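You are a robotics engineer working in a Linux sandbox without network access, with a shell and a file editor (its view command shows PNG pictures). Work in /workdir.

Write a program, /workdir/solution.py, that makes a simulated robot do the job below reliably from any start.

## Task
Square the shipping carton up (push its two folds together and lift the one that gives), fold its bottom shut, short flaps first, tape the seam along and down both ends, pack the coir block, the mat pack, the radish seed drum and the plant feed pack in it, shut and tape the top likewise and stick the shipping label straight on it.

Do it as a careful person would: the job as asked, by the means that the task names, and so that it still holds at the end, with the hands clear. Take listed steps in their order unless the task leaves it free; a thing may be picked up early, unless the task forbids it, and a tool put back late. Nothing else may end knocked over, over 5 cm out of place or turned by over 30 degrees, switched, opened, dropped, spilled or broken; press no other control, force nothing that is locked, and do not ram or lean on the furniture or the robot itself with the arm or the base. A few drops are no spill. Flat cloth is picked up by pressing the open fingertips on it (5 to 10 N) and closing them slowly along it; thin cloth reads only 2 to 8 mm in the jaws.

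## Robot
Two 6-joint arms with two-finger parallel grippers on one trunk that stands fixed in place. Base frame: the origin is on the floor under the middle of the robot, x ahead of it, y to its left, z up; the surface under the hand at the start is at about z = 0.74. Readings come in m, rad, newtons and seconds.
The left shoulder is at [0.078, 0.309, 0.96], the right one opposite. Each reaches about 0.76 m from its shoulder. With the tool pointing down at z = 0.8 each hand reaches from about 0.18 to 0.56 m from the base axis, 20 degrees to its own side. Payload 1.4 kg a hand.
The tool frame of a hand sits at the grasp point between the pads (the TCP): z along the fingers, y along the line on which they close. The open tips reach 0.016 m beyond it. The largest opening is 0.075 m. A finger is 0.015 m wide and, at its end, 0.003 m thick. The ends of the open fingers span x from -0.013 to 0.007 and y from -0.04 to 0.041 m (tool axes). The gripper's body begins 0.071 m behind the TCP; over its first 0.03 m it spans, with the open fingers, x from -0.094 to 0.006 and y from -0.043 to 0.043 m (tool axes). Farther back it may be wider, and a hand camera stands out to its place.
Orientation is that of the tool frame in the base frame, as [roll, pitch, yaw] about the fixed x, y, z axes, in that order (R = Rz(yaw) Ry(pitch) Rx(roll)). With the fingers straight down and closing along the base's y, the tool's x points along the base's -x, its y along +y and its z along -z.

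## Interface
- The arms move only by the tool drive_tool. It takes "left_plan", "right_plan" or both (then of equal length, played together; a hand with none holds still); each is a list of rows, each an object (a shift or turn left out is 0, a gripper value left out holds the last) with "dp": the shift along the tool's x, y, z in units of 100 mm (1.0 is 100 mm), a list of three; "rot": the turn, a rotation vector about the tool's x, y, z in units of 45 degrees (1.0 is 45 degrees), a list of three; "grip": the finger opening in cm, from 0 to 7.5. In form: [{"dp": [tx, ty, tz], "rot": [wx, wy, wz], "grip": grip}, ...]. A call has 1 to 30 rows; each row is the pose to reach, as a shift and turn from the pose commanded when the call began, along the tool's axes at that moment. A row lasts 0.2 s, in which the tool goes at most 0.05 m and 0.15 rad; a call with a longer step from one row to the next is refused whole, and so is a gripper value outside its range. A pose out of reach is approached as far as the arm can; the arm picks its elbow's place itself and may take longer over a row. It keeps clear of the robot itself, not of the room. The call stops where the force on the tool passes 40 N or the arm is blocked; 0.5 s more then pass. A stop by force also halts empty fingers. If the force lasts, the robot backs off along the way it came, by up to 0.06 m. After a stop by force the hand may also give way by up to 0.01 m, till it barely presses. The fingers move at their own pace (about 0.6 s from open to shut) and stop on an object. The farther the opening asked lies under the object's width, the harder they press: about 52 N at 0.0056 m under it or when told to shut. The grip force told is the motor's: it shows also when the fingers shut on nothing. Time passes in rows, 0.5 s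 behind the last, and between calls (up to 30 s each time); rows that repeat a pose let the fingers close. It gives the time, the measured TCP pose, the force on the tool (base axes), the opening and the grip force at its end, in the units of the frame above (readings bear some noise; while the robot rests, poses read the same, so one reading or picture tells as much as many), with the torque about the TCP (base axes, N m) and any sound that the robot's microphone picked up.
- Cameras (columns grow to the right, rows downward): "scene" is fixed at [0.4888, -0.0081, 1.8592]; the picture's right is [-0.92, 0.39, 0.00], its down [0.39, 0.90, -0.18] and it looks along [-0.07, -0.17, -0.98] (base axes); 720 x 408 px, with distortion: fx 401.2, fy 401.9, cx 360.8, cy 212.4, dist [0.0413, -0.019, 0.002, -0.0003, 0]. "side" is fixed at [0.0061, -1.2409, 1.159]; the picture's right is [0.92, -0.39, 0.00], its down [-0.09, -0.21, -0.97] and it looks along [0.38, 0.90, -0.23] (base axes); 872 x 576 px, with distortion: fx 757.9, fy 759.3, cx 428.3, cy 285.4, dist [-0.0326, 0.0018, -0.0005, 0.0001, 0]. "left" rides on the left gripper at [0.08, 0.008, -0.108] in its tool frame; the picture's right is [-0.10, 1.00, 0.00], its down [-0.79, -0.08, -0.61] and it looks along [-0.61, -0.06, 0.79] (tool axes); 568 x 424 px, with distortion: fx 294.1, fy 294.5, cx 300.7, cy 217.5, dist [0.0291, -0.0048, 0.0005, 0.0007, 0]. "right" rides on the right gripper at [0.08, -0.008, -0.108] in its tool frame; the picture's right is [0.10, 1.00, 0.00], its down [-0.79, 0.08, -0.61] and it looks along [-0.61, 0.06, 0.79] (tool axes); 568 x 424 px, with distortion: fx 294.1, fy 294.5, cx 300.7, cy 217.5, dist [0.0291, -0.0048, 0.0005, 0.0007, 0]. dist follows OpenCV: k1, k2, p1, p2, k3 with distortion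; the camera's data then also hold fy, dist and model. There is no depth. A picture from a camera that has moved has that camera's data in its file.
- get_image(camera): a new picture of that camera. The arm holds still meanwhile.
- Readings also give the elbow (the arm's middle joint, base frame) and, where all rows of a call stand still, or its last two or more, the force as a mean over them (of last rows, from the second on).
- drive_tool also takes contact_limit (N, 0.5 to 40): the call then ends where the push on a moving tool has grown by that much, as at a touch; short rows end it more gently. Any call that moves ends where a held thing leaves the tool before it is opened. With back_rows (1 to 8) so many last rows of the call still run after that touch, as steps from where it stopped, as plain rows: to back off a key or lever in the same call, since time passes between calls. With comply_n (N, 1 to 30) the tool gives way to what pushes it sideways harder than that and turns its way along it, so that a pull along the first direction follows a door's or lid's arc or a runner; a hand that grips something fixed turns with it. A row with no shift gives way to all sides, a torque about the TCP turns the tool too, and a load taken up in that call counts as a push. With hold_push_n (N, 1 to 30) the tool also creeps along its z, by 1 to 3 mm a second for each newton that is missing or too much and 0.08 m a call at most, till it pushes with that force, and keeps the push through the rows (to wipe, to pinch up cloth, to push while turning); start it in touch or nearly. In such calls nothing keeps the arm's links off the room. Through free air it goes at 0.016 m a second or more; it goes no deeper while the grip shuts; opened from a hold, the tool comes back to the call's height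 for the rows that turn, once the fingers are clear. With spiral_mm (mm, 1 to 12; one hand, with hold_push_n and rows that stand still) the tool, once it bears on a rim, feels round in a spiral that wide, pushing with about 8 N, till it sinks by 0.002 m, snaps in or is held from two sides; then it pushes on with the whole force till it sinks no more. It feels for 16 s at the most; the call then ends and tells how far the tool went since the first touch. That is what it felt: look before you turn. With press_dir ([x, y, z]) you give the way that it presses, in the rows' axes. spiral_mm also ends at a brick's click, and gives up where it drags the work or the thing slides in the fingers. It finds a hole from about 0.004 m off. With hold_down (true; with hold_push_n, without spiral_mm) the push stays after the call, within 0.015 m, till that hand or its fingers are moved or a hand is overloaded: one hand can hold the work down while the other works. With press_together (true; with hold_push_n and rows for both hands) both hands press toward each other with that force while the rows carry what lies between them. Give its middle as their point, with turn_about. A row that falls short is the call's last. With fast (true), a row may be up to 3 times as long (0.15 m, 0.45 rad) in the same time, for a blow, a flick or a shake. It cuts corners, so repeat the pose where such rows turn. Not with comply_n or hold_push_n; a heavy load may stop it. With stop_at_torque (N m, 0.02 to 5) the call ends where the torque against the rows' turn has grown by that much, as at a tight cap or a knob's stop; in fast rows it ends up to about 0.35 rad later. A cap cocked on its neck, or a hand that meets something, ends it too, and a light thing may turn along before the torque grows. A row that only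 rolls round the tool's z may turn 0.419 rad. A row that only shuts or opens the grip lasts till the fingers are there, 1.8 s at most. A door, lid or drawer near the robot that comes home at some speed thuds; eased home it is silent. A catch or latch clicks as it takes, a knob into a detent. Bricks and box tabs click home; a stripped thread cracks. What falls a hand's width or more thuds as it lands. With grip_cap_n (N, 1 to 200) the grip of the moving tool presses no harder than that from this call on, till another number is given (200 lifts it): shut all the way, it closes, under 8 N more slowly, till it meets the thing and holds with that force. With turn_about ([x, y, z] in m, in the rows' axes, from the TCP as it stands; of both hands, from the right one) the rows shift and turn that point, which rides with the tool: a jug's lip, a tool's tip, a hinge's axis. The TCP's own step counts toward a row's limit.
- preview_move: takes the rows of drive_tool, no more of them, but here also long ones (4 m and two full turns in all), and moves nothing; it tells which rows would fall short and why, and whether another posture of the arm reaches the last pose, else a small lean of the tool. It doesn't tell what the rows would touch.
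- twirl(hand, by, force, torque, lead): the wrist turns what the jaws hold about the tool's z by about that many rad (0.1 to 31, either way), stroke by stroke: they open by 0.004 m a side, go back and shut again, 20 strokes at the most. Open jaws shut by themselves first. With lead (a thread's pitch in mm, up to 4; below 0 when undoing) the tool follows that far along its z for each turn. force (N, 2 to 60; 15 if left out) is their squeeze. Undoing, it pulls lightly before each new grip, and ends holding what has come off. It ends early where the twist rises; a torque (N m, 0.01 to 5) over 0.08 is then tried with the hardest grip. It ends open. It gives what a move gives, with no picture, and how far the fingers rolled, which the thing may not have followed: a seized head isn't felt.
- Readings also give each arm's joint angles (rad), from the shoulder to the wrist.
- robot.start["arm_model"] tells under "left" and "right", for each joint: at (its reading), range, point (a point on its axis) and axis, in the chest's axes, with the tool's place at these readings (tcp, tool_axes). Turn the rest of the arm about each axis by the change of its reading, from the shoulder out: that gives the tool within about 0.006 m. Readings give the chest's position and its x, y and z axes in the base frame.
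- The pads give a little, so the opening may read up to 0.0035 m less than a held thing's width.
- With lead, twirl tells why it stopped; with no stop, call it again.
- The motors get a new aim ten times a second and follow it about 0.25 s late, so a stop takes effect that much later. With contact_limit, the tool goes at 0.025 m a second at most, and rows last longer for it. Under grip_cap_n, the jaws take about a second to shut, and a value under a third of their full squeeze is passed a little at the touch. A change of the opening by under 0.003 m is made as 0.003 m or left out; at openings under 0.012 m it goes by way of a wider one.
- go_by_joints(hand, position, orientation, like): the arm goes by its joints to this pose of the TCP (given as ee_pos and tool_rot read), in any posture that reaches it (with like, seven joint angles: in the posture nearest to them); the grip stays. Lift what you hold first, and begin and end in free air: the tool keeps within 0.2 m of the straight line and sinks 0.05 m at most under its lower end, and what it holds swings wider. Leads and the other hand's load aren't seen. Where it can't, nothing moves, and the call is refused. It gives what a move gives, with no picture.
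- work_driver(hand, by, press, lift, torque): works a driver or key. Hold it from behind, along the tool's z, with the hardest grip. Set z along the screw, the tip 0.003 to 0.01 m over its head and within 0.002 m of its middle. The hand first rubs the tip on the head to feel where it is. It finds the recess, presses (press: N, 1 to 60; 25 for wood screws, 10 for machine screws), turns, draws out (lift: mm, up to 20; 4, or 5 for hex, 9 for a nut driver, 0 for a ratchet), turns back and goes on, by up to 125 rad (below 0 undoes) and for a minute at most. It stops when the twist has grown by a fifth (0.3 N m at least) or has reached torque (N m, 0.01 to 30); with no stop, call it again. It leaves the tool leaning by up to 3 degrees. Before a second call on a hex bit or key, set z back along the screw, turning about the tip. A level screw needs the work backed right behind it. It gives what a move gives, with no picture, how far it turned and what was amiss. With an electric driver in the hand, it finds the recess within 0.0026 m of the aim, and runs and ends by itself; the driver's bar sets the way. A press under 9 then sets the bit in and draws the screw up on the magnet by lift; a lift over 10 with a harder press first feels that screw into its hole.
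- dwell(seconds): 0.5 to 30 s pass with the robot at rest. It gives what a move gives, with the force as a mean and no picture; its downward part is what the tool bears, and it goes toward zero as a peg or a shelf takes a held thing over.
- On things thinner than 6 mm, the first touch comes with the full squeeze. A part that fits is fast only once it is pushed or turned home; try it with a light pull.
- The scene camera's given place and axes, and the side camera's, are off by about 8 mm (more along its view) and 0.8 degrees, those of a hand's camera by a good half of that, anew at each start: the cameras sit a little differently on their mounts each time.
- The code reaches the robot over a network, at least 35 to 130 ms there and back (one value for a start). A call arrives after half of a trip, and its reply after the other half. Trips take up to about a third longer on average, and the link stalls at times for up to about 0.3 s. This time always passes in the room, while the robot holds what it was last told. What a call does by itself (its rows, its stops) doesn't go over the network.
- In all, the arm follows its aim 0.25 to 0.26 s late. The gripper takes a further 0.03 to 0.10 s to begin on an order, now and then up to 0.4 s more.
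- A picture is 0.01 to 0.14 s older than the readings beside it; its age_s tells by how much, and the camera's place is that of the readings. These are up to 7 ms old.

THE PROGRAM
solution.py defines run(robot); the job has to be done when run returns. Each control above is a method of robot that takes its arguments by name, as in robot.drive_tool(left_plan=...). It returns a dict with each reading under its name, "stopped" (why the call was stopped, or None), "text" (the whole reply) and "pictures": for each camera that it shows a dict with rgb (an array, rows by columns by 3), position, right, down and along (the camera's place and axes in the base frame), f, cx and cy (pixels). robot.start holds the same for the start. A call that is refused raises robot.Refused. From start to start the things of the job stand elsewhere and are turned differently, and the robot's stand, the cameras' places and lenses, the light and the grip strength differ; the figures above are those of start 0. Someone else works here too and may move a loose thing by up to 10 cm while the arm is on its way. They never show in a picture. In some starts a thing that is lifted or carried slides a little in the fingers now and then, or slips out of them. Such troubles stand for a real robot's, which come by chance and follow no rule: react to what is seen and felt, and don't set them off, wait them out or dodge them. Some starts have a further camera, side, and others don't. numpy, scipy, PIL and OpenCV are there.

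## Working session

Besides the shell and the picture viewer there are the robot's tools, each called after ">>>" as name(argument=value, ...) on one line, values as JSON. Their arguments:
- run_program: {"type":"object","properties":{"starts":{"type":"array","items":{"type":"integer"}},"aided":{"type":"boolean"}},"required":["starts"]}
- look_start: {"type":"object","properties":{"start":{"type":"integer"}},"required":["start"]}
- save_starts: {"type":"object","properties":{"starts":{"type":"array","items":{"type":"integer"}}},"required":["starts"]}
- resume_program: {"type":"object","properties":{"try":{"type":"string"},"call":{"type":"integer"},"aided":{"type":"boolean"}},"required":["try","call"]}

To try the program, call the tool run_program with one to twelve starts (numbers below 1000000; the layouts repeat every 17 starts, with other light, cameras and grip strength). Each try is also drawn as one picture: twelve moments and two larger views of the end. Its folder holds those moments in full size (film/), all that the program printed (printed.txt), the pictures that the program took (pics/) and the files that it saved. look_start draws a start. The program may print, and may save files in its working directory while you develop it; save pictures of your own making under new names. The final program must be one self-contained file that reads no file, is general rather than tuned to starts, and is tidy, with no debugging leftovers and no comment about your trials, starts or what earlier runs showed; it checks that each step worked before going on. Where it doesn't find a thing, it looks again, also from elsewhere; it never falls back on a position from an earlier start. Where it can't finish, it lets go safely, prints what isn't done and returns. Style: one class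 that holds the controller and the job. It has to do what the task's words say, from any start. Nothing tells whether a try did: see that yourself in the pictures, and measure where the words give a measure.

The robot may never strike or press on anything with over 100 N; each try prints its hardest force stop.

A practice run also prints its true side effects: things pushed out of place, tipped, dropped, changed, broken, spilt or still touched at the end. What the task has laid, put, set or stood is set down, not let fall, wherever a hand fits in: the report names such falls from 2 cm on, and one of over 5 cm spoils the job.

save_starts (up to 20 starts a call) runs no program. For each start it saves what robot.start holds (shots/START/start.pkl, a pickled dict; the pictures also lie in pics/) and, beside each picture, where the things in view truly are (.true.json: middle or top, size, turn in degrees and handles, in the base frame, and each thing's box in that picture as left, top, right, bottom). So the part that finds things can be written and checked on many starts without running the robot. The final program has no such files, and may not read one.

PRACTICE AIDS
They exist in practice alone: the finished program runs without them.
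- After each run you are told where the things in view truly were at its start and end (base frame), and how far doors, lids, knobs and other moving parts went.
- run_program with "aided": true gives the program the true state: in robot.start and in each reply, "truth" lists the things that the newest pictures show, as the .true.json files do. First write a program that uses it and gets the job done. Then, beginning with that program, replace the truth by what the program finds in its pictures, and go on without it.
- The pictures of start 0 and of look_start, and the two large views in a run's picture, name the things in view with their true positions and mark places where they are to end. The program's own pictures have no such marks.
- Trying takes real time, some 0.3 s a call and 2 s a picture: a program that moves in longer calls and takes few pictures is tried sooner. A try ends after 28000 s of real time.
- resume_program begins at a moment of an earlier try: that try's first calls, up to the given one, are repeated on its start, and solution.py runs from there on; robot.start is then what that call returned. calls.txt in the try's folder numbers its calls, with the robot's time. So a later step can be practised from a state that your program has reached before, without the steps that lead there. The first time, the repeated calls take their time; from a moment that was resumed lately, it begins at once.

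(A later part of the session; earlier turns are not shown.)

```bash
cd /workdir && cat src/20_vision.py src/25_looks.py src/40_look.py
```

```text
# ---------------------------------------------------------------- pictures

def project(view, points):
    """Pixels of points; those behind the camera or far outside its field land outside the picture."""
    local = (points - view.p) @ view.R
    x, y = np.moveaxis(np.clip(local[..., :2] / np.maximum(local[..., 2:], 1e-3), -1.6, 1.6), -1, 0)
    (k1, k2, p1, p2, k3), r2 = view.dist, x * x + y * y
    near = np.minimum(r2, 2.0)
    gain = 1 + near * (k1 + near * (k2 + near * k3))
    bent = np.stack([x * gain + 2 * p1 * x * y + p2 * (r2 + 2 * x * x),
                     y * gain + 2 * p2 * x * y + p1 * (r2 + 2 * y * y)], -1)
    return bent * np.diag(view.K)[:2] + view.K[:2, 2]


def rays(view, pixels):
    flat = cv2.undistortPoints(np.asarray(pixels, float).reshape(-1, 1, 2), view.K, view.dist).reshape(-1, 2)
    return np.c_[flat, np.ones(len(flat))] @ view.R.T


def on_level(view, pixels, z):
    along = rays(view, pixels)
    return view.p + along * ((z - view.p[2]) / np.minimum(along[:, 2:], -0.02))


def sample(image, pixels):
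    """Values of an image at any array of pixels; zero outside it."""
    flat = np.asarray(pixels, np.float32).reshape(-1, 2)
    rows = np.pad(flat, ((0, 256 - len(flat) % 256), (0, 0))).reshape(-1, 256, 2)
    values = cv2.remap(image, rows, None, cv2.INTER_LINEAR).reshape((-1,) + image.shape[2:])
    return values[:len(flat)].reshape(np.shape(pixels)[:-1] + image.shape[2:])


def gripper_outline(grip):
    """Corners of the convex parts of a gripper that its own camera sees, in the tool's axes."""
    parts = [vec(*product((0.008, -0.06), (-0.05, 0.05), (-0.069, -0.125)))]
    for s in (-1, 1):
        a, b, c = s * grip / 2, s * (grip / 2 + 0.003), s * (grip / 2 + 0.027)
        parts.append(vec((0.006, a, 0.017), (0.006, b, 0.017), (-0.012, a, 0.017),
                         *product((0.008, -0.094), (a, c), (-0.062, -0.072))))
    return parts


def tints(rgb):
    """Log brightness, redness and blueness."""
    red, green, blue = np.moveaxis(np.log(rgb.astype(np.float32) + 8), -1, 0)
    return np.stack([red, red - green, blue - green], -1)


def warmth(rgb):
    return np.clip(tints(rgb) @ np.float32((0, 1, -1)), -0.05, 0.65)


def lattice(box, count=2):
    return box.centre + (np.column_stack(grid(*[np.linspace(-1, 1, count)] * 3)) * box.half) @ box.axes.T


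def behind(eye, points, boxes, shrink=0.0004):
    """Which points the boxes hide from an eye."""
    hidden = np.zeros(points.shape[:-1], bool)
    for box in boxes:
        start, along = (eye - box.centre) @ box.axes, (points - eye) @ box.axes + 1e-9
        a, b = (shrink - box.half - start) / along, (box.half - shrink - start) / along
        hidden |= np.minimum(a, b).max(-1) < np.minimum(np.maximum(a, b).min(-1), 1)
    return hidden


def outline(view, boxes, spacing=0.008):
    """Points on the silhouette of boxes: the box, the place in it (from -1 to 1) and the outward way in the picture."""
    which, local, along, outward = [], [], [], []
    for k, box in enumerate(boxes):
        eye = (view.p - box.centre) @ box.axes / box.half
        for axis, s, t in product(range(3), (-1, 1), (-1, 1)):
            a, b, count = s * EYE[axis - 1], t * EYE[axis - 2], int(2 * box.half[axis] / spacing)
            if (eye @ a > 1) != (eye @ b > 1):
                local += [a + b + EYE[axis] * ((2 * n + 1) / count - 1) for n in range(count)]
                which, along = which + [k] * count, along + [box.axes[:, axis]] * count
                outward += [box.axes @ (a + b)] * count
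    which, local = np.array(which), np.array(local)
    points = spots(boxes, which, local)
    away = unit(np.cross(points - view.p, along))
    away *= np.sign((away * outward).sum(1))[:, None]
    pixels = project(view, points)
    normal = unit(project(view, points + 1e-4 * np.array(along)) - pixels)[:, ::-1] * (1, -1)
    normal *= np.sign((normal * (project(view, points + 1e-4 * away) - pixels)).sum(1))[:, None]
    free = ~behind(view.p, 2 * (points + 0.0008 * away) - view.p, boxes)
    return which[free], local[free], normal[free]


def spots(boxes, which, local):
    centre, half, axes = (np.array(part)[which] for part in zip(*boxes))
    return centre + apply(axes, local * half)


def find_steps(view, pixels, normal, reach):
    """How far along each normal the warmth of the card falls off most steeply, and by how much."""
    width = 1 + reach / 12
    offsets = np.arange(-int(reach + 3 * width), int(reach + 3 * width) + 0.1, 0.5)
    line = pixels[:, None] + offsets[:, None] * normal[:, None]
    fall = -gaussian_filter1d(sample(view.warmth, line), 2 * width, order=1) * 5 * width
    valid = minimum_filter1d(sample(view.open, line), int(8 * width))
    best = np.clip((fall * valid * np.exp(-0.5 * (offsets / reach) ** 2)).argmax(1), 1, len(offsets) - 2)
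    a, b, c = (fall[np.arange(len(best)), best + k] for k in (-1, 0, 1))
    peak = valid[np.arange(len(best)), best] * (np.abs(offsets[best]) <= reach)
    return offsets[best] + np.clip((a - c) / np.minimum(a - 2 * b + c, -1e-6) / 4, -1, 1), b * peak


def improve(misses, x, spread, scale, trust=1.0):
    """One robust least-squares step on x, whose parts are known to lie within about spread of zero."""
    miss = misses(x)
    slope = np.column_stack([(misses(x + 1e-3 * step) - miss) / 1e-3 for step in np.diag(spread)])
    step = np.zeros(len(x))
    for _ in range(4):
        weighted = slope.T * trust / (scale ** 2 + (miss + slope @ step) ** 2)
        step = -np.linalg.solve(weighted @ slope + np.eye(len(x)), weighted @ miss + x / spread)
    return x + step * spread


# A pixel has a colour if all its terms are positive; light, red and blue are its tints relative to the table's.
COLOURS = {"table": lambda light, red, blue: (light + 0.7, 0.22 - light, 0.14 - abs(red), 0.16 - abs(blue - 0.03)),
           "white": lambda light, red, blue: (light - 0.15, 0.22 - abs(red - 0.1), 0.25 - abs(blue - 0.05)),
           "dark": lambda light, red, blue: (-0.3 - light, 0.35 - abs(red - 0.15), blue + 0.1),
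           "card": lambda light, red, blue: (red - blue - 0.28, red - 0.1, light + 1.6),
           "brown": lambda light, red, blue: (-0.05 - light, red - blue - 0.25, red - 0.1),
           "red": lambda light, red, blue: (red - 0.4, blue - 0.05, red - blue - 0.15),
           "yellow": lambda light, red, blue: (light + 0.6, red - blue - 0.35, -0.15 - blue - 1.3 * red, red + 0.1),
           "green": lambda light, red, blue: (-light, -0.09 - red, 0.1 - blue),
           "orange": lambda light, red, blue: (light + 0.8, red - 0.2, red - blue - 0.5)}


def rim(length, width, *heights, at=0.0):
    steps = np.linspace(-0.5, 0.5, 7)
    return vec(*[(at + a * length, b * width, z) for a, b, z in product(steps, steps, heights) if max(abs(a), abs(b)) == 0.5])


def circle(radius, z, middle=ZERO):
    return middle + radius * rot(Z, np.arange(0, 360, 15))[..., 0] + z * Z


def on_easel(length, width):
    return rim(length, width, 0.004) @ rot(Y, -55).T + vec(0.095, 0, 0.132)


# For each kind of thing, the colours that points on it show; a minus means any other colour.
LOOKS = {
    "leaflet": [("white", np.vstack([on_easel(0.28, 0.38), on_easel(0.318, 0.412)])), ("-white", on_easel(0.345, 0.44))],
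    "carton": [("card", np.vstack([rim(0.2, 0.14, 0), rim(0.33, 0.23, 0), rim(0.357, 0.25, 0)])),
               ("-card", np.vstack([rim(0.372, 0.264, 0), rim(0.39, 0.28, 0)]))],
    "table": [("table", np.vstack([rim(*TABLE * part - 0.01, 0) for part in (0.6, 0.9, 1)])),
              ("-table", np.vstack([rim(*TABLE + more, 0) for more in (0.01, 0.06)]))],
    "feeder": [("white", rim(0.102, 0.071, 0.075, at=-0.03)), ("-white", rim(0.114, 0.083, 0.075, at=-0.03)),
               ("dark", rim(0.112, 0.114, 0.075)[7:]), ("white", rim(0.03, 0.04, 0.075, at=-0.015))],
    "gun": [("green", rim(0.112, 0.016, 0.012, -0.012)), ("green", circle(0.028, 0.029, ROLL)), ("orange", circle(0.042, 0.025, ROLL))],
    "coir block": [("brown", rim(0.081, 0.048, 0.004, 0.031)), ("white", rim(0.054, 0.033, 0.032))],
    "mat pack": [("white", rim(0.09, 0.038, 0.028)), ("white green", rim(0.091, 0.046, 0.003, 0.028)),
                 ("-white dark", rim(0.108, 0.064, 0.028))],
    "radish seed drum": [("red", np.vstack([circle(0.012, 0.044), circle(0.023, 0.044)])), ("-red", circle(0.03, 0.04))],
    "plant feed pack": [("yellow", rim(0.033, 0.033, 0.042)), ("yellow orange", rim(0.037, 0.037, 0.003, 0.041)),
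                        ("-yellow", rim(0.048, 0.048, 0.042))]}


SURE = {"leaflet": 0.5, "carton": 0.72, "table": 0.45, "feeder": 0.72, "gun": 0.72,
        "coir block": 0.66, "mat pack": 0.66, "radish seed drum": 0.72, "plant feed pack": 0.66}


def relative_tints(view, z):
    """A picture's tints less those of the table nearby, which cancels the light and the camera's cast."""
    image = tints(cv2.GaussianBlur(view.rgb, (3, 3), 0.6))
    small = image[4::8, 4::8]
    row, column = np.indices(small.shape[:2]) * 8 + 4
    ground = on_level(view, np.c_[column.ravel(), row.ravel()], z).reshape(small.shape)
    likely = view.open[4::8, 4::8] * np.exp(-norm((ground[..., :2] - (0.55, 0)) / (0.35, 0.6)) ** 4) * (small[..., 0] > 4)
    weight = likely * np.exp(-norm((small - (4.95, -0.09, -0.09)) / (0.5, 0.13, 0.13)) ** 2) + 1e-12
    for blur in (200, 200, 8, 5):
        level = np.average(small, (0, 1), weight[..., None] + 0 * small)
        local = cv2.GaussianBlur(weight[..., None] * (small - level), (0, 0), blur)
        level = level + local / (cv2.GaussianBlur(weight, (0, 0), blur)[..., None] + 0.003)
        weight = likely ** 0.3 * np.exp(-norm((small - level) / (0.25, 0.06, 0.06)) ** 2) + 1e-12
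    return image - cv2.resize(level.astype(np.float32), image.shape[1::-1])


def without(view, boxes):
    """The view with the pixels of boxes left out."""
    mask = view.open.copy()
    for box in boxes:
        points = lattice(box._replace(half=box.half + 0.004), 7)
        points = points[unit(points - view.p) @ view.R[:, 2] > 0.4]
        if len(points):
            cv2.fillConvexPoly(mask, cv2.convexHull(project(view, points).astype(np.int32)), 0)
    return changed(view, open=mask)


def colour_map(view, colour):
    """For each pixel, how surely it has one of the named colours."""
    if colour not in view.maps:
        inside = np.max([np.min(COLOURS[name](*cv2.split(view.tints)), 0) for name in colour.strip("-").split()], 0)
        view.maps[colour] = np.clip(0.5 + (-5 if "-" in colour else 5) * inside, 0, 1)
    return view.maps[colour]


def likeness(views, looks, poses):
    """How well the pictures show a thing at each pose (x, y, z, yaw), and which share of it they show at all."""
    R, scores, shares = np.swapaxes(rot(Z, poses[:, 3]), 1, 2), [], []
    for colour, points in looks:
        seen = hits = 0
        for view in views:
            pixels, mask = project(view, poses[:, None, :3] + points @ R), getattr(view, "bare", view.open) if "-" in colour else view.open
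            seen, hits = seen + sample(mask, pixels), hits + sample(colour_map(view, colour) * mask, pixels)
        scores.append(((hits + 0.4 * np.maximum(1 - seen, 0)) / np.maximum(seen, 1)).mean(1))
        shares.append(np.minimum(seen, 1).mean(1))
    return np.exp(np.log(np.array(scores) + 0.02).mean(0)), np.mean(shares, 0)


def search(views, looks, z, allowed, yaws=range(0, 360, 15)):
    """The pose at which the pictures look most like a thing, among the places that are allowed."""
    random, (colour, points) = np.random.default_rng(3), looks[0]
    size = max(norm(part[:, :2]).max() for _, part in looks)
    x, y = grid(np.arange(0, 1.2, 0.005), np.arange(-0.9, 0.9, 0.005))
    seeds = np.c_[x, y, 0 * x + z + points[0, 2]]
    seeds = seeds[sum(sample(colour_map(view, colour), project(view, seeds)) for view in views) > 0.5]
    if not len(seeds):
        return Record(score=0, seen=0)
    yaw = random.choice(yaws, 40000)
    poses = np.c_[random.choice(seeds, 40000) - apply(rot(Z, yaw), random.choice(points, 40000)), yaw]
    poses[:, 2] = z
    poses = poses[allowed(poses[:, :3])][:5000]
    if len(poses) < 8:
        return Record(score=0, seen=0)
    for step, kept in zip(np.geomspace(0.004 + size / 15, 0.0004, 9), (24, 12, 8, 4, 4, 4, 4, 4, 1)):
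        score, seen = likeness(views, looks, poses)
        order = np.argsort(-score * allowed(poses[:, :3]))
        best = poses[order[:kept]]
        poses = np.vstack([best, random.choice(best, 60 * kept) + random.normal(0, step, (60 * kept, 4)) * (1, 1, 0, 1 / size / DEG)])
    return Record(p=best[0, :3], R=rot(Z, best[0, 3]), score=score[order[0]], seen=seen[order[0]])

    # ------------------------------------------------------------ looking

    def look(self, camera):
        if camera in SIDE:
            self.wait(0.5)
        return self.view(camera, self.robot.get_image(camera=camera)["pictures"][camera])

    def view(self, camera, picture):
        """A picture with its camera's data and a mask of the pixels that the robot does not hide."""
        view = Record(camera=camera, maps={}, rgb=np.ascontiguousarray(picture["rgb"], np.uint8),
                      K=vec((picture["f"], 0, picture["cx"]), (0, picture.get("fy", picture["f"]), picture["cy"]), Z),
                      dist=np.array(picture.get("dist", np.zeros(5)), float), p=np.array(picture["position"], float),
                      R=spin(unspin(np.column_stack([picture["right"], picture["down"], picture["along"]]))))
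        view.given = view.p, view.R
        if camera in SIDE:
            if camera not in self.lenses:
                p, R = self.read_pose(camera)
                self.lenses[camera] = changed(view, rgb=view.rgb[..., 0] * 0, p=R.T @ (view.p - p), R=R.T @ view.R)
            R = view.R @ self.lenses[camera].R.T
            view.q = inverse(view.p - R @ self.lenses[camera].p, R, camera)[0]
        self.locate(view)
        hidden = np.zeros(view.rgb.shape[:2], np.uint8)
        if camera in SIDE:
            p, R = true_forward(view.q, camera, self.arms[camera].error)
            for part in gripper_outline(self.gap(camera)):
                cv2.fillConvexPoly(hidden, cv2.convexHull(project(view, p + part @ R.T).astype(np.int32)), 1)
            hidden = cv2.dilate(hidden, np.ones((15, 15) if self.mounts[camera].any() else (35, 35), np.uint8))
        for hand in set(SIDE) - {camera}:
            balls = self.balls(hand, self.joints(hand), self.gap(hand))
            for pixel, depth, radius in zip(project(view, balls[:, :3]), (balls[:, :3] - view.p) @ view.R[:, 2], balls[:, 3]):
                if depth > 0.06:
                    cv2.circle(hidden, pixel.astype(int).tolist(), int(view.K[0, 0] * (radius + 0.01) / depth), 1, -1)
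        view.open = np.pad(1 - hidden[3:-3, 3:-3], 3).astype(np.float32)
        view = without(view, ROBOT_BODY[:1])
        return changed(view, tints=relative_tints(view, self.table_z), warmth=warmth(view.rgb))

    def locate(self, view, error=None, mount=None):
        """Sets a view's camera where the calibration says that it is."""
        mount = self.mounts[view.camera] if mount is None else mount
        p, R = view.given
        if view.camera in SIDE:
            lens = self.lenses[view.camera]
            p, R = true_forward(view.q, view.camera, self.arms[view.camera].error if error is None else error)
            p, R = p + R @ lens.p, R @ lens.R
        view.p, view.R = p + R @ mount[:3], R @ spin(mount[3:])
        return view

    def survey_poses(self, hand, count):
        """Varied postures from which a hand's camera sees the flat carton; the first shows the most of it."""
        carton, lens, random = self.things["carton"], self.lenses[hand], np.random.default_rng(1)
        yaw, tilt, roll, distance, along, across = random.uniform((-180, 0, -180, 0.17, -0.1, -0.06),
                                                                  (180, 50, 180, 0.42, 0.1, 0.06), (6000, 6)).T
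        sight = rot(Z, yaw) @ rot(Y, -tilt) @ DOWN @ rot(Z, roll)
        R = sight @ rot(Y, 22)
        p = carton.p + np.c_[along, across] @ carton.R.T[:2] - distance[:, None] * sight[..., 2] - R @ lens.p
        q, room = true_inverse(p, R, hand, self.arms[hand].error)
        rim = vec(*[(a, b, 0) for a in (-0.18, 0.18) for b in (-0.1, 0, 0.1)],
                  *[(a, b, 0) for b in (-0.125, 0.125) for a in (-0.14, 0, 0.14)]) @ carton.R.T + carton.p
        column, row = np.moveaxis(project(lens, (rim - p[:, None]) @ R) - lens.K[:2, 2], -1, 0)
        seen = (np.abs(column + 15) < 250) & (row > -190) & (row < np.minimum(np.abs(column + 15) * 1.5 - 80, 90))
        keep = np.flatnonzero((room > 0.15) & (seen.reshape(-1, 4, 3).any(2).sum(1) >= 3))[:700]
        keep = keep[self.clearance(hand, self.balls(hand, q[keep], 0)) > 0.055]
        if len(keep) < count:
            raise Trouble("the carton cannot be looked at")
        chosen = [keep[np.argmax(seen[keep].sum(1) - tilt[keep] / 30 - np.abs(q[keep, 5]))]]
        apart = norm((q[:, None][keep] - q[keep]) * vec(2, 2, 2, 1.2, 1.2, 0.8))
        while len(chosen) < count:
            chosen.append(keep[apart[np.searchsorted(keep, chosen)].min(0).argmax()])
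        tour = [chosen.pop(0)]
        while chosen:
            chosen.sort(key=lambda k: np.abs(q[k] - q[tour[-1]]).max())
            tour.append(chosen.pop(0))
        return [Way(p[k], R[k], 0.0) for k in tour]

    def calibrate(self, views, loose=0.03):
        """Fits the errors of arms and cameras, the table's height and the flat carton's place to its outline."""
        carton, table_z = self.things["carton"], self.table_z
        plates = list(carton_plates(carton).values())
        arm_spread = np.r_[vec(1, 1, 1, 4, 2, 2) * DEG, [0.005] * 3, [0.6 * DEG] * 3, 0.08]
        usual = vec(0, 0.5, 1.8, 0.84, 1.57, 0)
        mount_spread = np.r_[[0.004] * 3, [0.4 * DEG] * 3]
        spread = np.r_[arm_spread, arm_spread, mount_spread, mount_spread, 2 * mount_spread, [loose] * 3, 3 * loose]

        def adopt(x):
            for hand, error in zip(SIDE, x[:26].reshape(2, 13).copy()):
                error[6:9] += forward(usual, hand)[0] - true_forward(usual, hand, error * (np.arange(13) // 3 != 2))[0]
                self.arms[hand].error = error
            self.mounts = dict(zip(self.mounts, x[26:44].reshape(3, 6)))
            self.table_z = table_z + x[46]
            self.things["carton"] = changed(carton, p=carton.p + x[44:47], R=spin(x[47] * Z) @ carton.R)
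            for view in views:
                self.locate(view)
            return self.things["carton"]

        def misses(x):
            now = adopt(x)
            return np.concatenate([((project(view, now.p + points @ now.R.T) - found) * normal).sum(1)
                                   for view, points, found, normal in matches])

        x = np.zeros(len(spread))
        for reach in (80, 60, 40, 25, 12, 6, 4, 3):
            now, matches = adopt(x), []
            boxes = placed(plates, now.p, now.R)
            for view in views:
                which, local, normal = outline(view, boxes)
                pixels = project(view, spots(boxes, which, local))
                offset, fall = find_steps(view, pixels, normal, reach if view.camera in SIDE else min(reach, 10))
                good = fall > 0.2
                matches.append((view, spots(plates, which, local)[good], (pixels + offset[:, None] * normal)[good], normal[good]))
            x = improve(misses, x, spread, reach / 4, 0.15)
        return np.mean(np.abs(misses(x)) < 1.5)

    def aim_camera(self, hand, point, sight, distance):
        """Turns a hand's camera on a point, along about that line of sight."""
        random = np.random.default_rng(2)
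        off = random.normal(0, 1, (3000, 3)) * random.uniform(0, 0.4, (3000, 1))
        line, far = unit(unit(sight) + off), random.uniform(0.85, 1.5, 3000)
        R = leaning(heading(line), np.arccos(-line[:, 2]) / DEG, heading(line) + random.normal(0, 50, 3000)) @ rot(Y, 26)
        p = point - (distance * far)[:, None] * line - R @ self.lenses[hand].p
        cost = (norm(off) / 0.3) ** 2 + (3 * far - 3) ** 2 + 0.5 * np.abs(inverse(p, R, hand)[0][:, 5])
        self.travel(**{hand: self.rate(hand, p[:, None], R[:, None], 0.0, cost, ample=0.06)[0].ways[0]._replace(grip=0.0)})
```

```bash
cd /workdir && cat src/50_find.py src/80_job.py
```

```text
    # ------------------------------------------------------------ finding the things

    def spot(self, name, views, reach=None):
        """Looks for a thing in pictures, anywhere or within reach of where it last was, and notes where it is."""
        known = self.things.get(name)

        def allowed(p):
            on_table = self.inside_table(p) > -0.02 if self.table and name not in ("table", "leaflet") else p[:, 0] > 0
            return on_table & (norm(p - known.p) < reach) if reach else on_table

        def hides(view, box):
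            return behind(view.p, np.vstack([lattice(part, 3) for part in solid(known)]), [box]).any()

        hidden = [box for other, thing in self.things.items() if other != name for box in solid(thing)
                  if name == "table" or name != "carton" and getattr(thing, "angle", 90) > 5]
        views = [changed(without(view, [box for box in hidden if not reach or hides(view, box)]), bare=without(view, hidden).open) for view in views]
        found = search(views, LOOKS[name], self.table_z + {"gun": 0.029, "carton": 0.006}.get(name, 0),
                       allowed, range(-60, 61, 8) if name in ("table", "leaflet") else range(0, 360, 15))
        sure = found.score > SURE[name] and found.seen > (0.2 if name in ("table", "leaflet") else 0.7)
        log('   spot', self.tell_spot(name, found, sure))
        if sure and name == "table":
            self.table = found
        elif sure:
            self.things[name] = Record(kind=name, p=found.p, R=found.R, **({"angle": 2, "flaps": {}} if name == "carton" else {}))
        return sure

    def spot_best(self, name, *sets, reach=None):
        return any(self.spot(name, views, reach) for views in sets)

    def hunt(self, name):
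        """Looks for a thing from above, and then all over the table with the hands' cameras."""
        self.stow(*SIDE)
        views = [self.look("scene")]
        if self.spot(name, views):
            return
        guess = self.things[name].p if name in self.things else vec(0.4, {"gun": -0.5, "feeder": 0.4}.get(name, 0), self.table_z)
        points = [(hand, vec(*arm_foot(hand)[:2], self.table_z) + far * rot(Z, side * azimuth)[:, 0])
                  for (hand, side), (far, azimuth) in product(SIDE.items(), ((0.4, -40), (0.55, -20), (0.3, 0), (0.5, 15), (0.42, 40), (0.38, 70)))]
        for hand, point in sorted(points, key=lambda item: norm(item[1] - guess)):
            with suppress(Trouble):
                self.stow(OTHER[hand])
                self.aim_camera(hand, point, point - arm_foot(hand) - 0.5 * Z, 0.38)
                views.append(self.look(hand))
                if self.spot(name, views[-1:]) or self.mounts[hand].any() and self.spot(name, views):
                    return
        raise Trouble(f"the {name} is nowhere to be seen")

    def survey(self):
        """Finds everything on the table, and calibrates arms and cameras on the flat carton."""
        self.stow(*SIDE)
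        views = [self.first_view, self.look("scene")]
        for name in LOOKS:
            self.spot(name, views)
        if "carton" not in self.things:
            self.hunt("carton")
        for hand in SIDE:
            for way in self.survey_poses(hand, 12):
                with suppress(Trouble):
                    self.travel(**{hand: way})
                    views.append(self.look(hand))
            self.stow(hand)
        for _ in range(2):
            self.orient_flat_carton(views)
            fit = self.calibrate(views)
        log('   calibrated', fit)
        if fit < 0.6:
            raise Trouble("the pictures of the flat carton do not agree")
        missing = [name for name in LOOKS if name != "carton" and not self.spot_best(name, views[:2], views)]
        for name in missing:
            self.things.pop(name, None)
            self.hunt(name)

    def orient_flat_carton(self, views):
        """The slit between the upper flaps lies off the middle, away from the fold that gives."""
        carton = self.things["carton"]
        slits = vec(*product(np.linspace(0.02, 0.04, 21), (-0.11, -0.09, -0.07, 0.07, 0.09, 0.11), (0.005,))).reshape(21, 6, 3)
        depth = np.zeros(2)
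        for view, k in product(views, (0, 1)):
            pixels = project(view, carton.p + slits @ (carton.R @ rot(Z, 180 * k)).T)
            if sample(view.open, pixels).all() and (view.camera == "scene" or self.mounts[view.camera].any()):
                light = sample(view.tints[..., 0], pixels).mean(1)
                depth[k] += np.median(light) - light.min()
        log('   slit', depth)
        self.things["carton"] = changed(carton, R=carton.R @ rot(Z, 180 * (depth[0] > depth[1])))

    def fit_carton(self, views, guess, reaches):
        """Fits the carton's place, squareness and loose flaps to its outline. Its score is the share of the outline that shows."""
        loose = [(wall, end) for wall in WALLS for end in (-1, 1) if end not in self.taped and guess.angle > 5]
        spread = np.r_[0.03, 0.03, 0.002, 15, 0.5 if self.taped or guess.angle < 5 else 15, [6] * len(loose)]
        others = [box for name, thing in self.things.items() if name != "carton" for box in solid(thing)]

        def model(x):
            carton = changed(guess, R=rot(Z, x[3]) @ guess.R, angle=guess.angle + x[4])
            low = min(plate.centre @ carton.R[2] - np.abs(carton.R[2] @ plate.axes) @ plate.half
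                      for key, plate in carton_plates(carton).items() if key in WALLS or key in loose and abs(carton.R[2, 1]) > 0.5)
            carton.p = vec(*guess.p[:2], self.table_z - low + CARD * (bool(self.taped) and carton.R[2, 1] > 0.5)) + x[:3]
            carton.flaps = guess.flaps | {key: guess.flaps.get(key, 0) + turn for key, turn in zip(loose, x[5:])}
            return carton, placed(carton_plates(carton).values(), carton.p, carton.R)

        def misses(x):
            boxes = model(x)[1]
            return np.concatenate([((project(view, spots(boxes, which, local)) - found) * normal).sum(1)
                                   for view, which, local, found, normal in matches])

        x = np.zeros(len(spread))
        for reach in reaches:
            boxes, matches, count = model(x)[1], [], 1
            for view in views:
                which, local, normal = outline(view, boxes)
                points = spots(boxes, which, local)
                pixels = project(view, points)
                offset, fall = find_steps(view, pixels, normal, reach if view.camera in SIDE else max(reach / 2.5, 3))
                shown = ~behind(view.p, points, others) & (sample(view.open, pixels + vec(-5, 0, 5)[:, None, None] * normal).min(0) > 0.5)
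                good, count = shown & (fall > 0.18), count + shown.sum()
                matches.append((view, which[good], local[good], (pixels + offset[:, None] * normal)[good], normal[good]))
            x = improve(misses, x, spread, reach / 4, 0.15)
        return changed(model(x)[0], score=np.sum(np.abs(misses(x)) < 2) / count, count=count)

    def find_carton(self, views, before):
        """Finds the carton as the last step should have left it or, failing that, as it may be instead."""
        expected, reaches = self.things["carton"], (24, 14, 8, 5, 3)

        def anywhere(guess):
            points = np.vstack([lattice(plate._replace(half=plate.half * (0.93, 0.93, 0)), 3)[::3] for plate in carton_plates(guess).values()])
            found = search(views, [("card", points @ guess.R.T)], guess.p[2], lambda p: norm(p - guess.p) < 0.2, range(-60, 61, 10))
            return self.fit_carton(views, changed(guess, p=found.p, R=found.R @ guess.R) if found.score else guess, reaches)

        best = self.fit_carton(views, expected, reaches)
        if best.score < 0.75:
            guesses = [expected, before]
            if abs(expected.R[2, 2]) > 0.5:
                guesses += [changed(expected, angle=angle, p=vec(*expected.p[:2], self.table_z + CARD + WIDTH / 2 * sin(angle))) for angle in (20, 40, 60)]
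            fits = [best, self.fit_carton(views, before, reaches), *map(anywhere, guesses)]
            log('   guesses', [round(fit.score, 2) for fit in fits])
            best = max(fits, key=lambda fit: fit.score + 0.03 * (fit is fits[0]))
        log('   carton', self.tell_carton(best))
        if best.score < 0.45:
            raise Trouble("the carton is not to be made out")
        self.things["carton"] = best

    def watch(self, hand):
        self.aim_camera(hand, self.things["carton"].p, vec(0.4, -0.65 * SIDE[hand], -0.65), 0.36)

    def observe(self, before):
        """Looks at the carton from both sides and from above, and finds the loose things anew."""
        for hand in sorted(SIDE, key=lambda hand: self.aim(hand).p[2]):
            self.watch(hand)
        views = [self.look(camera) for camera in self.mounts]
        self.find_carton(views, before)
        for name in ("gun", *GOODS):
            if name in self.things:
                self.spot_best(name, views[-1:], views, reach=0.16)

    def confirm(self, name, *hands):
        """Just before hands meet a thing, looks whether it is still there."""
        known = self.things[name]
        if self.rehearsal:
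            return known
        views = [self.look(camera) for camera in (*hands, "scene")]
        if name == "carton":
            found = self.fit_carton(views, known, (10, 5, 3))
            log('   confirm', self.tell_carton(found))
            if found.count > 40 and (found.score < 0.35 or norm(found.p - known.p) > 0.01):
                raise Trouble("the carton has moved")
        elif not self.spot(name, views, 0.16):
            self.missed = name
            raise Trouble(f"the {name} is not where it was")
        elif norm(self.things[name].p - known.p) > 0.02:
            raise Trouble(f"the {name} has moved")
        return self.things[name]

    # ------------------------------------------------------------ the job

    def lay_out(self, goal):
        """Slides the flat carton to where both hands can square it."""
        if goal is not self.things["carton"]:
            self.slide("carton", goal, {hand: vec(0, 0.1 * side, 0.007) for hand, side in SIDE.items()})

    def squaring_steps(self, goal):
        self.lay_out(goal)
        self.square_up()
        self.carry_carton(-1, self.work.spot, -90)

    def closing_steps(self, work):
        self.note("carton", Record(kind="carton", angle=88, flaps={}, p=vec(*work.spot, self.table_z + HEIGHT / 2 + FLAP), R=rot(Z, -90) @ rot(X, -90)))
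        for end in (-1, 1):
            self.fold_flaps()
            self.carry_carton(end, work.spot, work.yaw)
            self.fold_flaps()
            self.stow("right")
            self.bear_gun(WORKING_GRASP)
            self.hold_flaps()
            self.tape_seam()
            self.unload("right")
            if end < 0:
                self.tumble(work.spot)
                self.tumble(work.spot)
                self.carry_carton(1, work.spot, -90)
        gun = self.things["gun"]
        gaps = [box_distance(gun.p + GUN_BALLS[:, :3] @ gun.R.T, box) - GUN_BALLS[:, 3] for box in solid(self.things["carton"])]
        self.rehearsal.gap = min(self.rehearsal.gap, np.min(gaps) - 0.015)

    def plan_work(self):
        """Chooses where and how turned the carton is to be closed, by going through the steps in thought."""
        choices = sorted(product((0.425, 0.41, 0.44), np.arange(-0.21, 0.1, 0.03), (0, -5, 5)),
                         key=lambda c: abs(c[0] - 0.425) + abs(c[1] + 0.025) + abs(c[2]) / 250)
        self.zones["work"] = best = cheapest(lambda work: self.rehearse(Packer.closing_steps, work),
                                             [Record(spot=vec(x, y), yaw=min(-21 + 100 * y, -22) + turn) for x, y, turn in choices], 1.5)
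        self.work = best.choice
        log('   work', self.work.spot, self.work.yaw, best.cost, best.room, best.gap, best.apart, best.why)

    def plan_squaring(self):
        """Chooses where to square the carton: where it lies if that will do, else as near there as may be."""
        carton = self.things["carton"]

        def effort(goal):
            return norm(goal.p - carton.p) / 0.2 + abs(wrap(heading(goal.R[:, 0]) - heading(carton.R[:, 0]))) / 60

        goals = [changed(carton, p=vec(x, side * y, carton.p[2]), R=rot(Z, side * yaw))
                 for x, y, yaw, side in product((0.34, 0.37, 0.4, 0.43), np.arange(0, 0.3, 0.04), (80, 90, 100, 110), (-1, 1))]
        goals = sorted((goal for goal in goals if effort(goal) > 0.2 and carton.angle < 5 and self.inside_table(goal.p) > 0.1), key=effort)[:120]
        self.zones["squaring"] = best = cheapest(lambda goal: self.rehearse(Packer.squaring_steps, goal, effort(goal) / 2), [carton] + goals,
                                                 1 + 1.5 * self.tries["sliding the flat carton"])
        log('   squaring', best.choice.p, heading(best.choice.R[:, 0]), effort(best.choice), best.cost, best.room, best.gap, best.apart, best.why)
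        return best.choice

    def tape(self):
        """Presses the long flaps down and tapes the seam."""
        self.take_gun(WORKING_GRASP)
        self.hold_flaps()
        if self.tape_seam():
            self.taped.add(self.lid().end)
        self.stow("left", outward=20)
        self.put_down("right", self.arms["right"].load.thing)

    def next_step(self):
        """What has to be done now, going by what was last seen: its name, the method and its arguments."""
        carton, gun, end = self.things["carton"], self.things["gun"], 1 if self.taped else -1
        part = "top" if end > 0 else "bottom"

        def folded(walls):
            return min(carton.flaps.get((wall, end), 0) for wall in walls) > 35

        if len(self.taped) < 2:
            self.zones.pop("squaring", None)
            unsquared = abs(carton.R[2, 2]) > 0.5 and carton.angle < 68
            goal = self.plan_squaring() if unsquared else carton
            parking = self.plan_parking()
            for name in self.in_the_way():
                return f"moving the {name} aside", self.relocate, name
            if parking is not gun:
                return "laying the tape gun ready", self.shift_gun, parking
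            if goal is not carton:
                return "sliding the flat carton", self.lay_out, goal
            if unsquared:
                return "squaring the carton", self.square_up, 26 + 3 * self.tries["squaring the carton"]
            if end * carton.R[2, 1] < 0.5 and abs(carton.R[2, 2]) < 0.5:
                return "turning the carton over", self.tumble, self.work.spot
            yaw = self.work.yaw if folded(SHORT) else -90
            astray = norm(carton.p[:2] - self.work.spot) / 0.012 + abs(wrap(heading(carton.R[:, 0]) - yaw, 180)) / 6
            if end * carton.R[2, 1] < 0.5 or astray > (5 if folded(LONG) else 2 if folded(SHORT) else 4):
                return f"standing the carton {part} up at {yaw:.0f} degrees", self.carry_carton, end, self.work.spot, yaw
            for name in SLOTS:
                if end > 0 and name in self.things:
                    self.zones.clear()
                    return f"packing the {name}", self.pack, name
            if not folded(LONG):
                return f"folding the {part}'s {'long' if folded(SHORT) else 'short'} flaps", self.fold_flaps
            return f"taping the {part}", self.tape
        if norm(gun.p - self.gun_home.p) > 0.02 or gun.R[:, 0] @ self.gun_home.R[:, 0] < cos(8):
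            return "putting the tape gun back", self.shift_gun, self.gun_home
        if not self.labelled:
            return "sticking the label on", self.stick_label
        return None

    def recover(self):
        """After a step has gone wrong: lets go of the carton, puts back what is still held and backs away."""
        for hand, arm in self.arms.items():
            pose = self.pose(hand)
            if arm.load and self.gap(hand) < arm.load.width - 0.012:
                self.missed = arm.load.thing.kind
                self.release(hand, changed(arm.load.thing, p=vec(*pose.p[:2], arm.load.thing.p[2])), 0.03)
            with suppress(Trouble):
                self.move(0.06, **{hand: pose})
                if not arm.load:
                    self.set_grip(hand, max(self.gap(hand), 0.015))
                self.move(0.06, **{hand: self.raised(hand, pose, 0.04)})
        for hand, arm in self.arms.items():
            if arm.load:
                self.put_down(hand, arm.load.thing)
            self.stow(hand, outward=20)

    def do_job(self):
        self.survey()
        self.mark('cal')
        self.plan_work()
        self.work_on()

    def work_on(self):
        while step := self.next_step():
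            task, method, *arguments = step
            self.tries[task] += 1
            if self.tries[task] > 5:
                raise Trouble(f"{task} does not work")
            before = self.things["carton"]
            log('>>', task)
            try:
                method(*arguments)
            except Trouble as trouble:
                print(f"While {task}: {trouble}.")
                log('TROUBLE', trouble, self.where(trouble))
                self.recover()
            self.observe(before)
            if self.missed:
                self.hunt(self.missed)
                self.missed = None
            self.mark(task)
```

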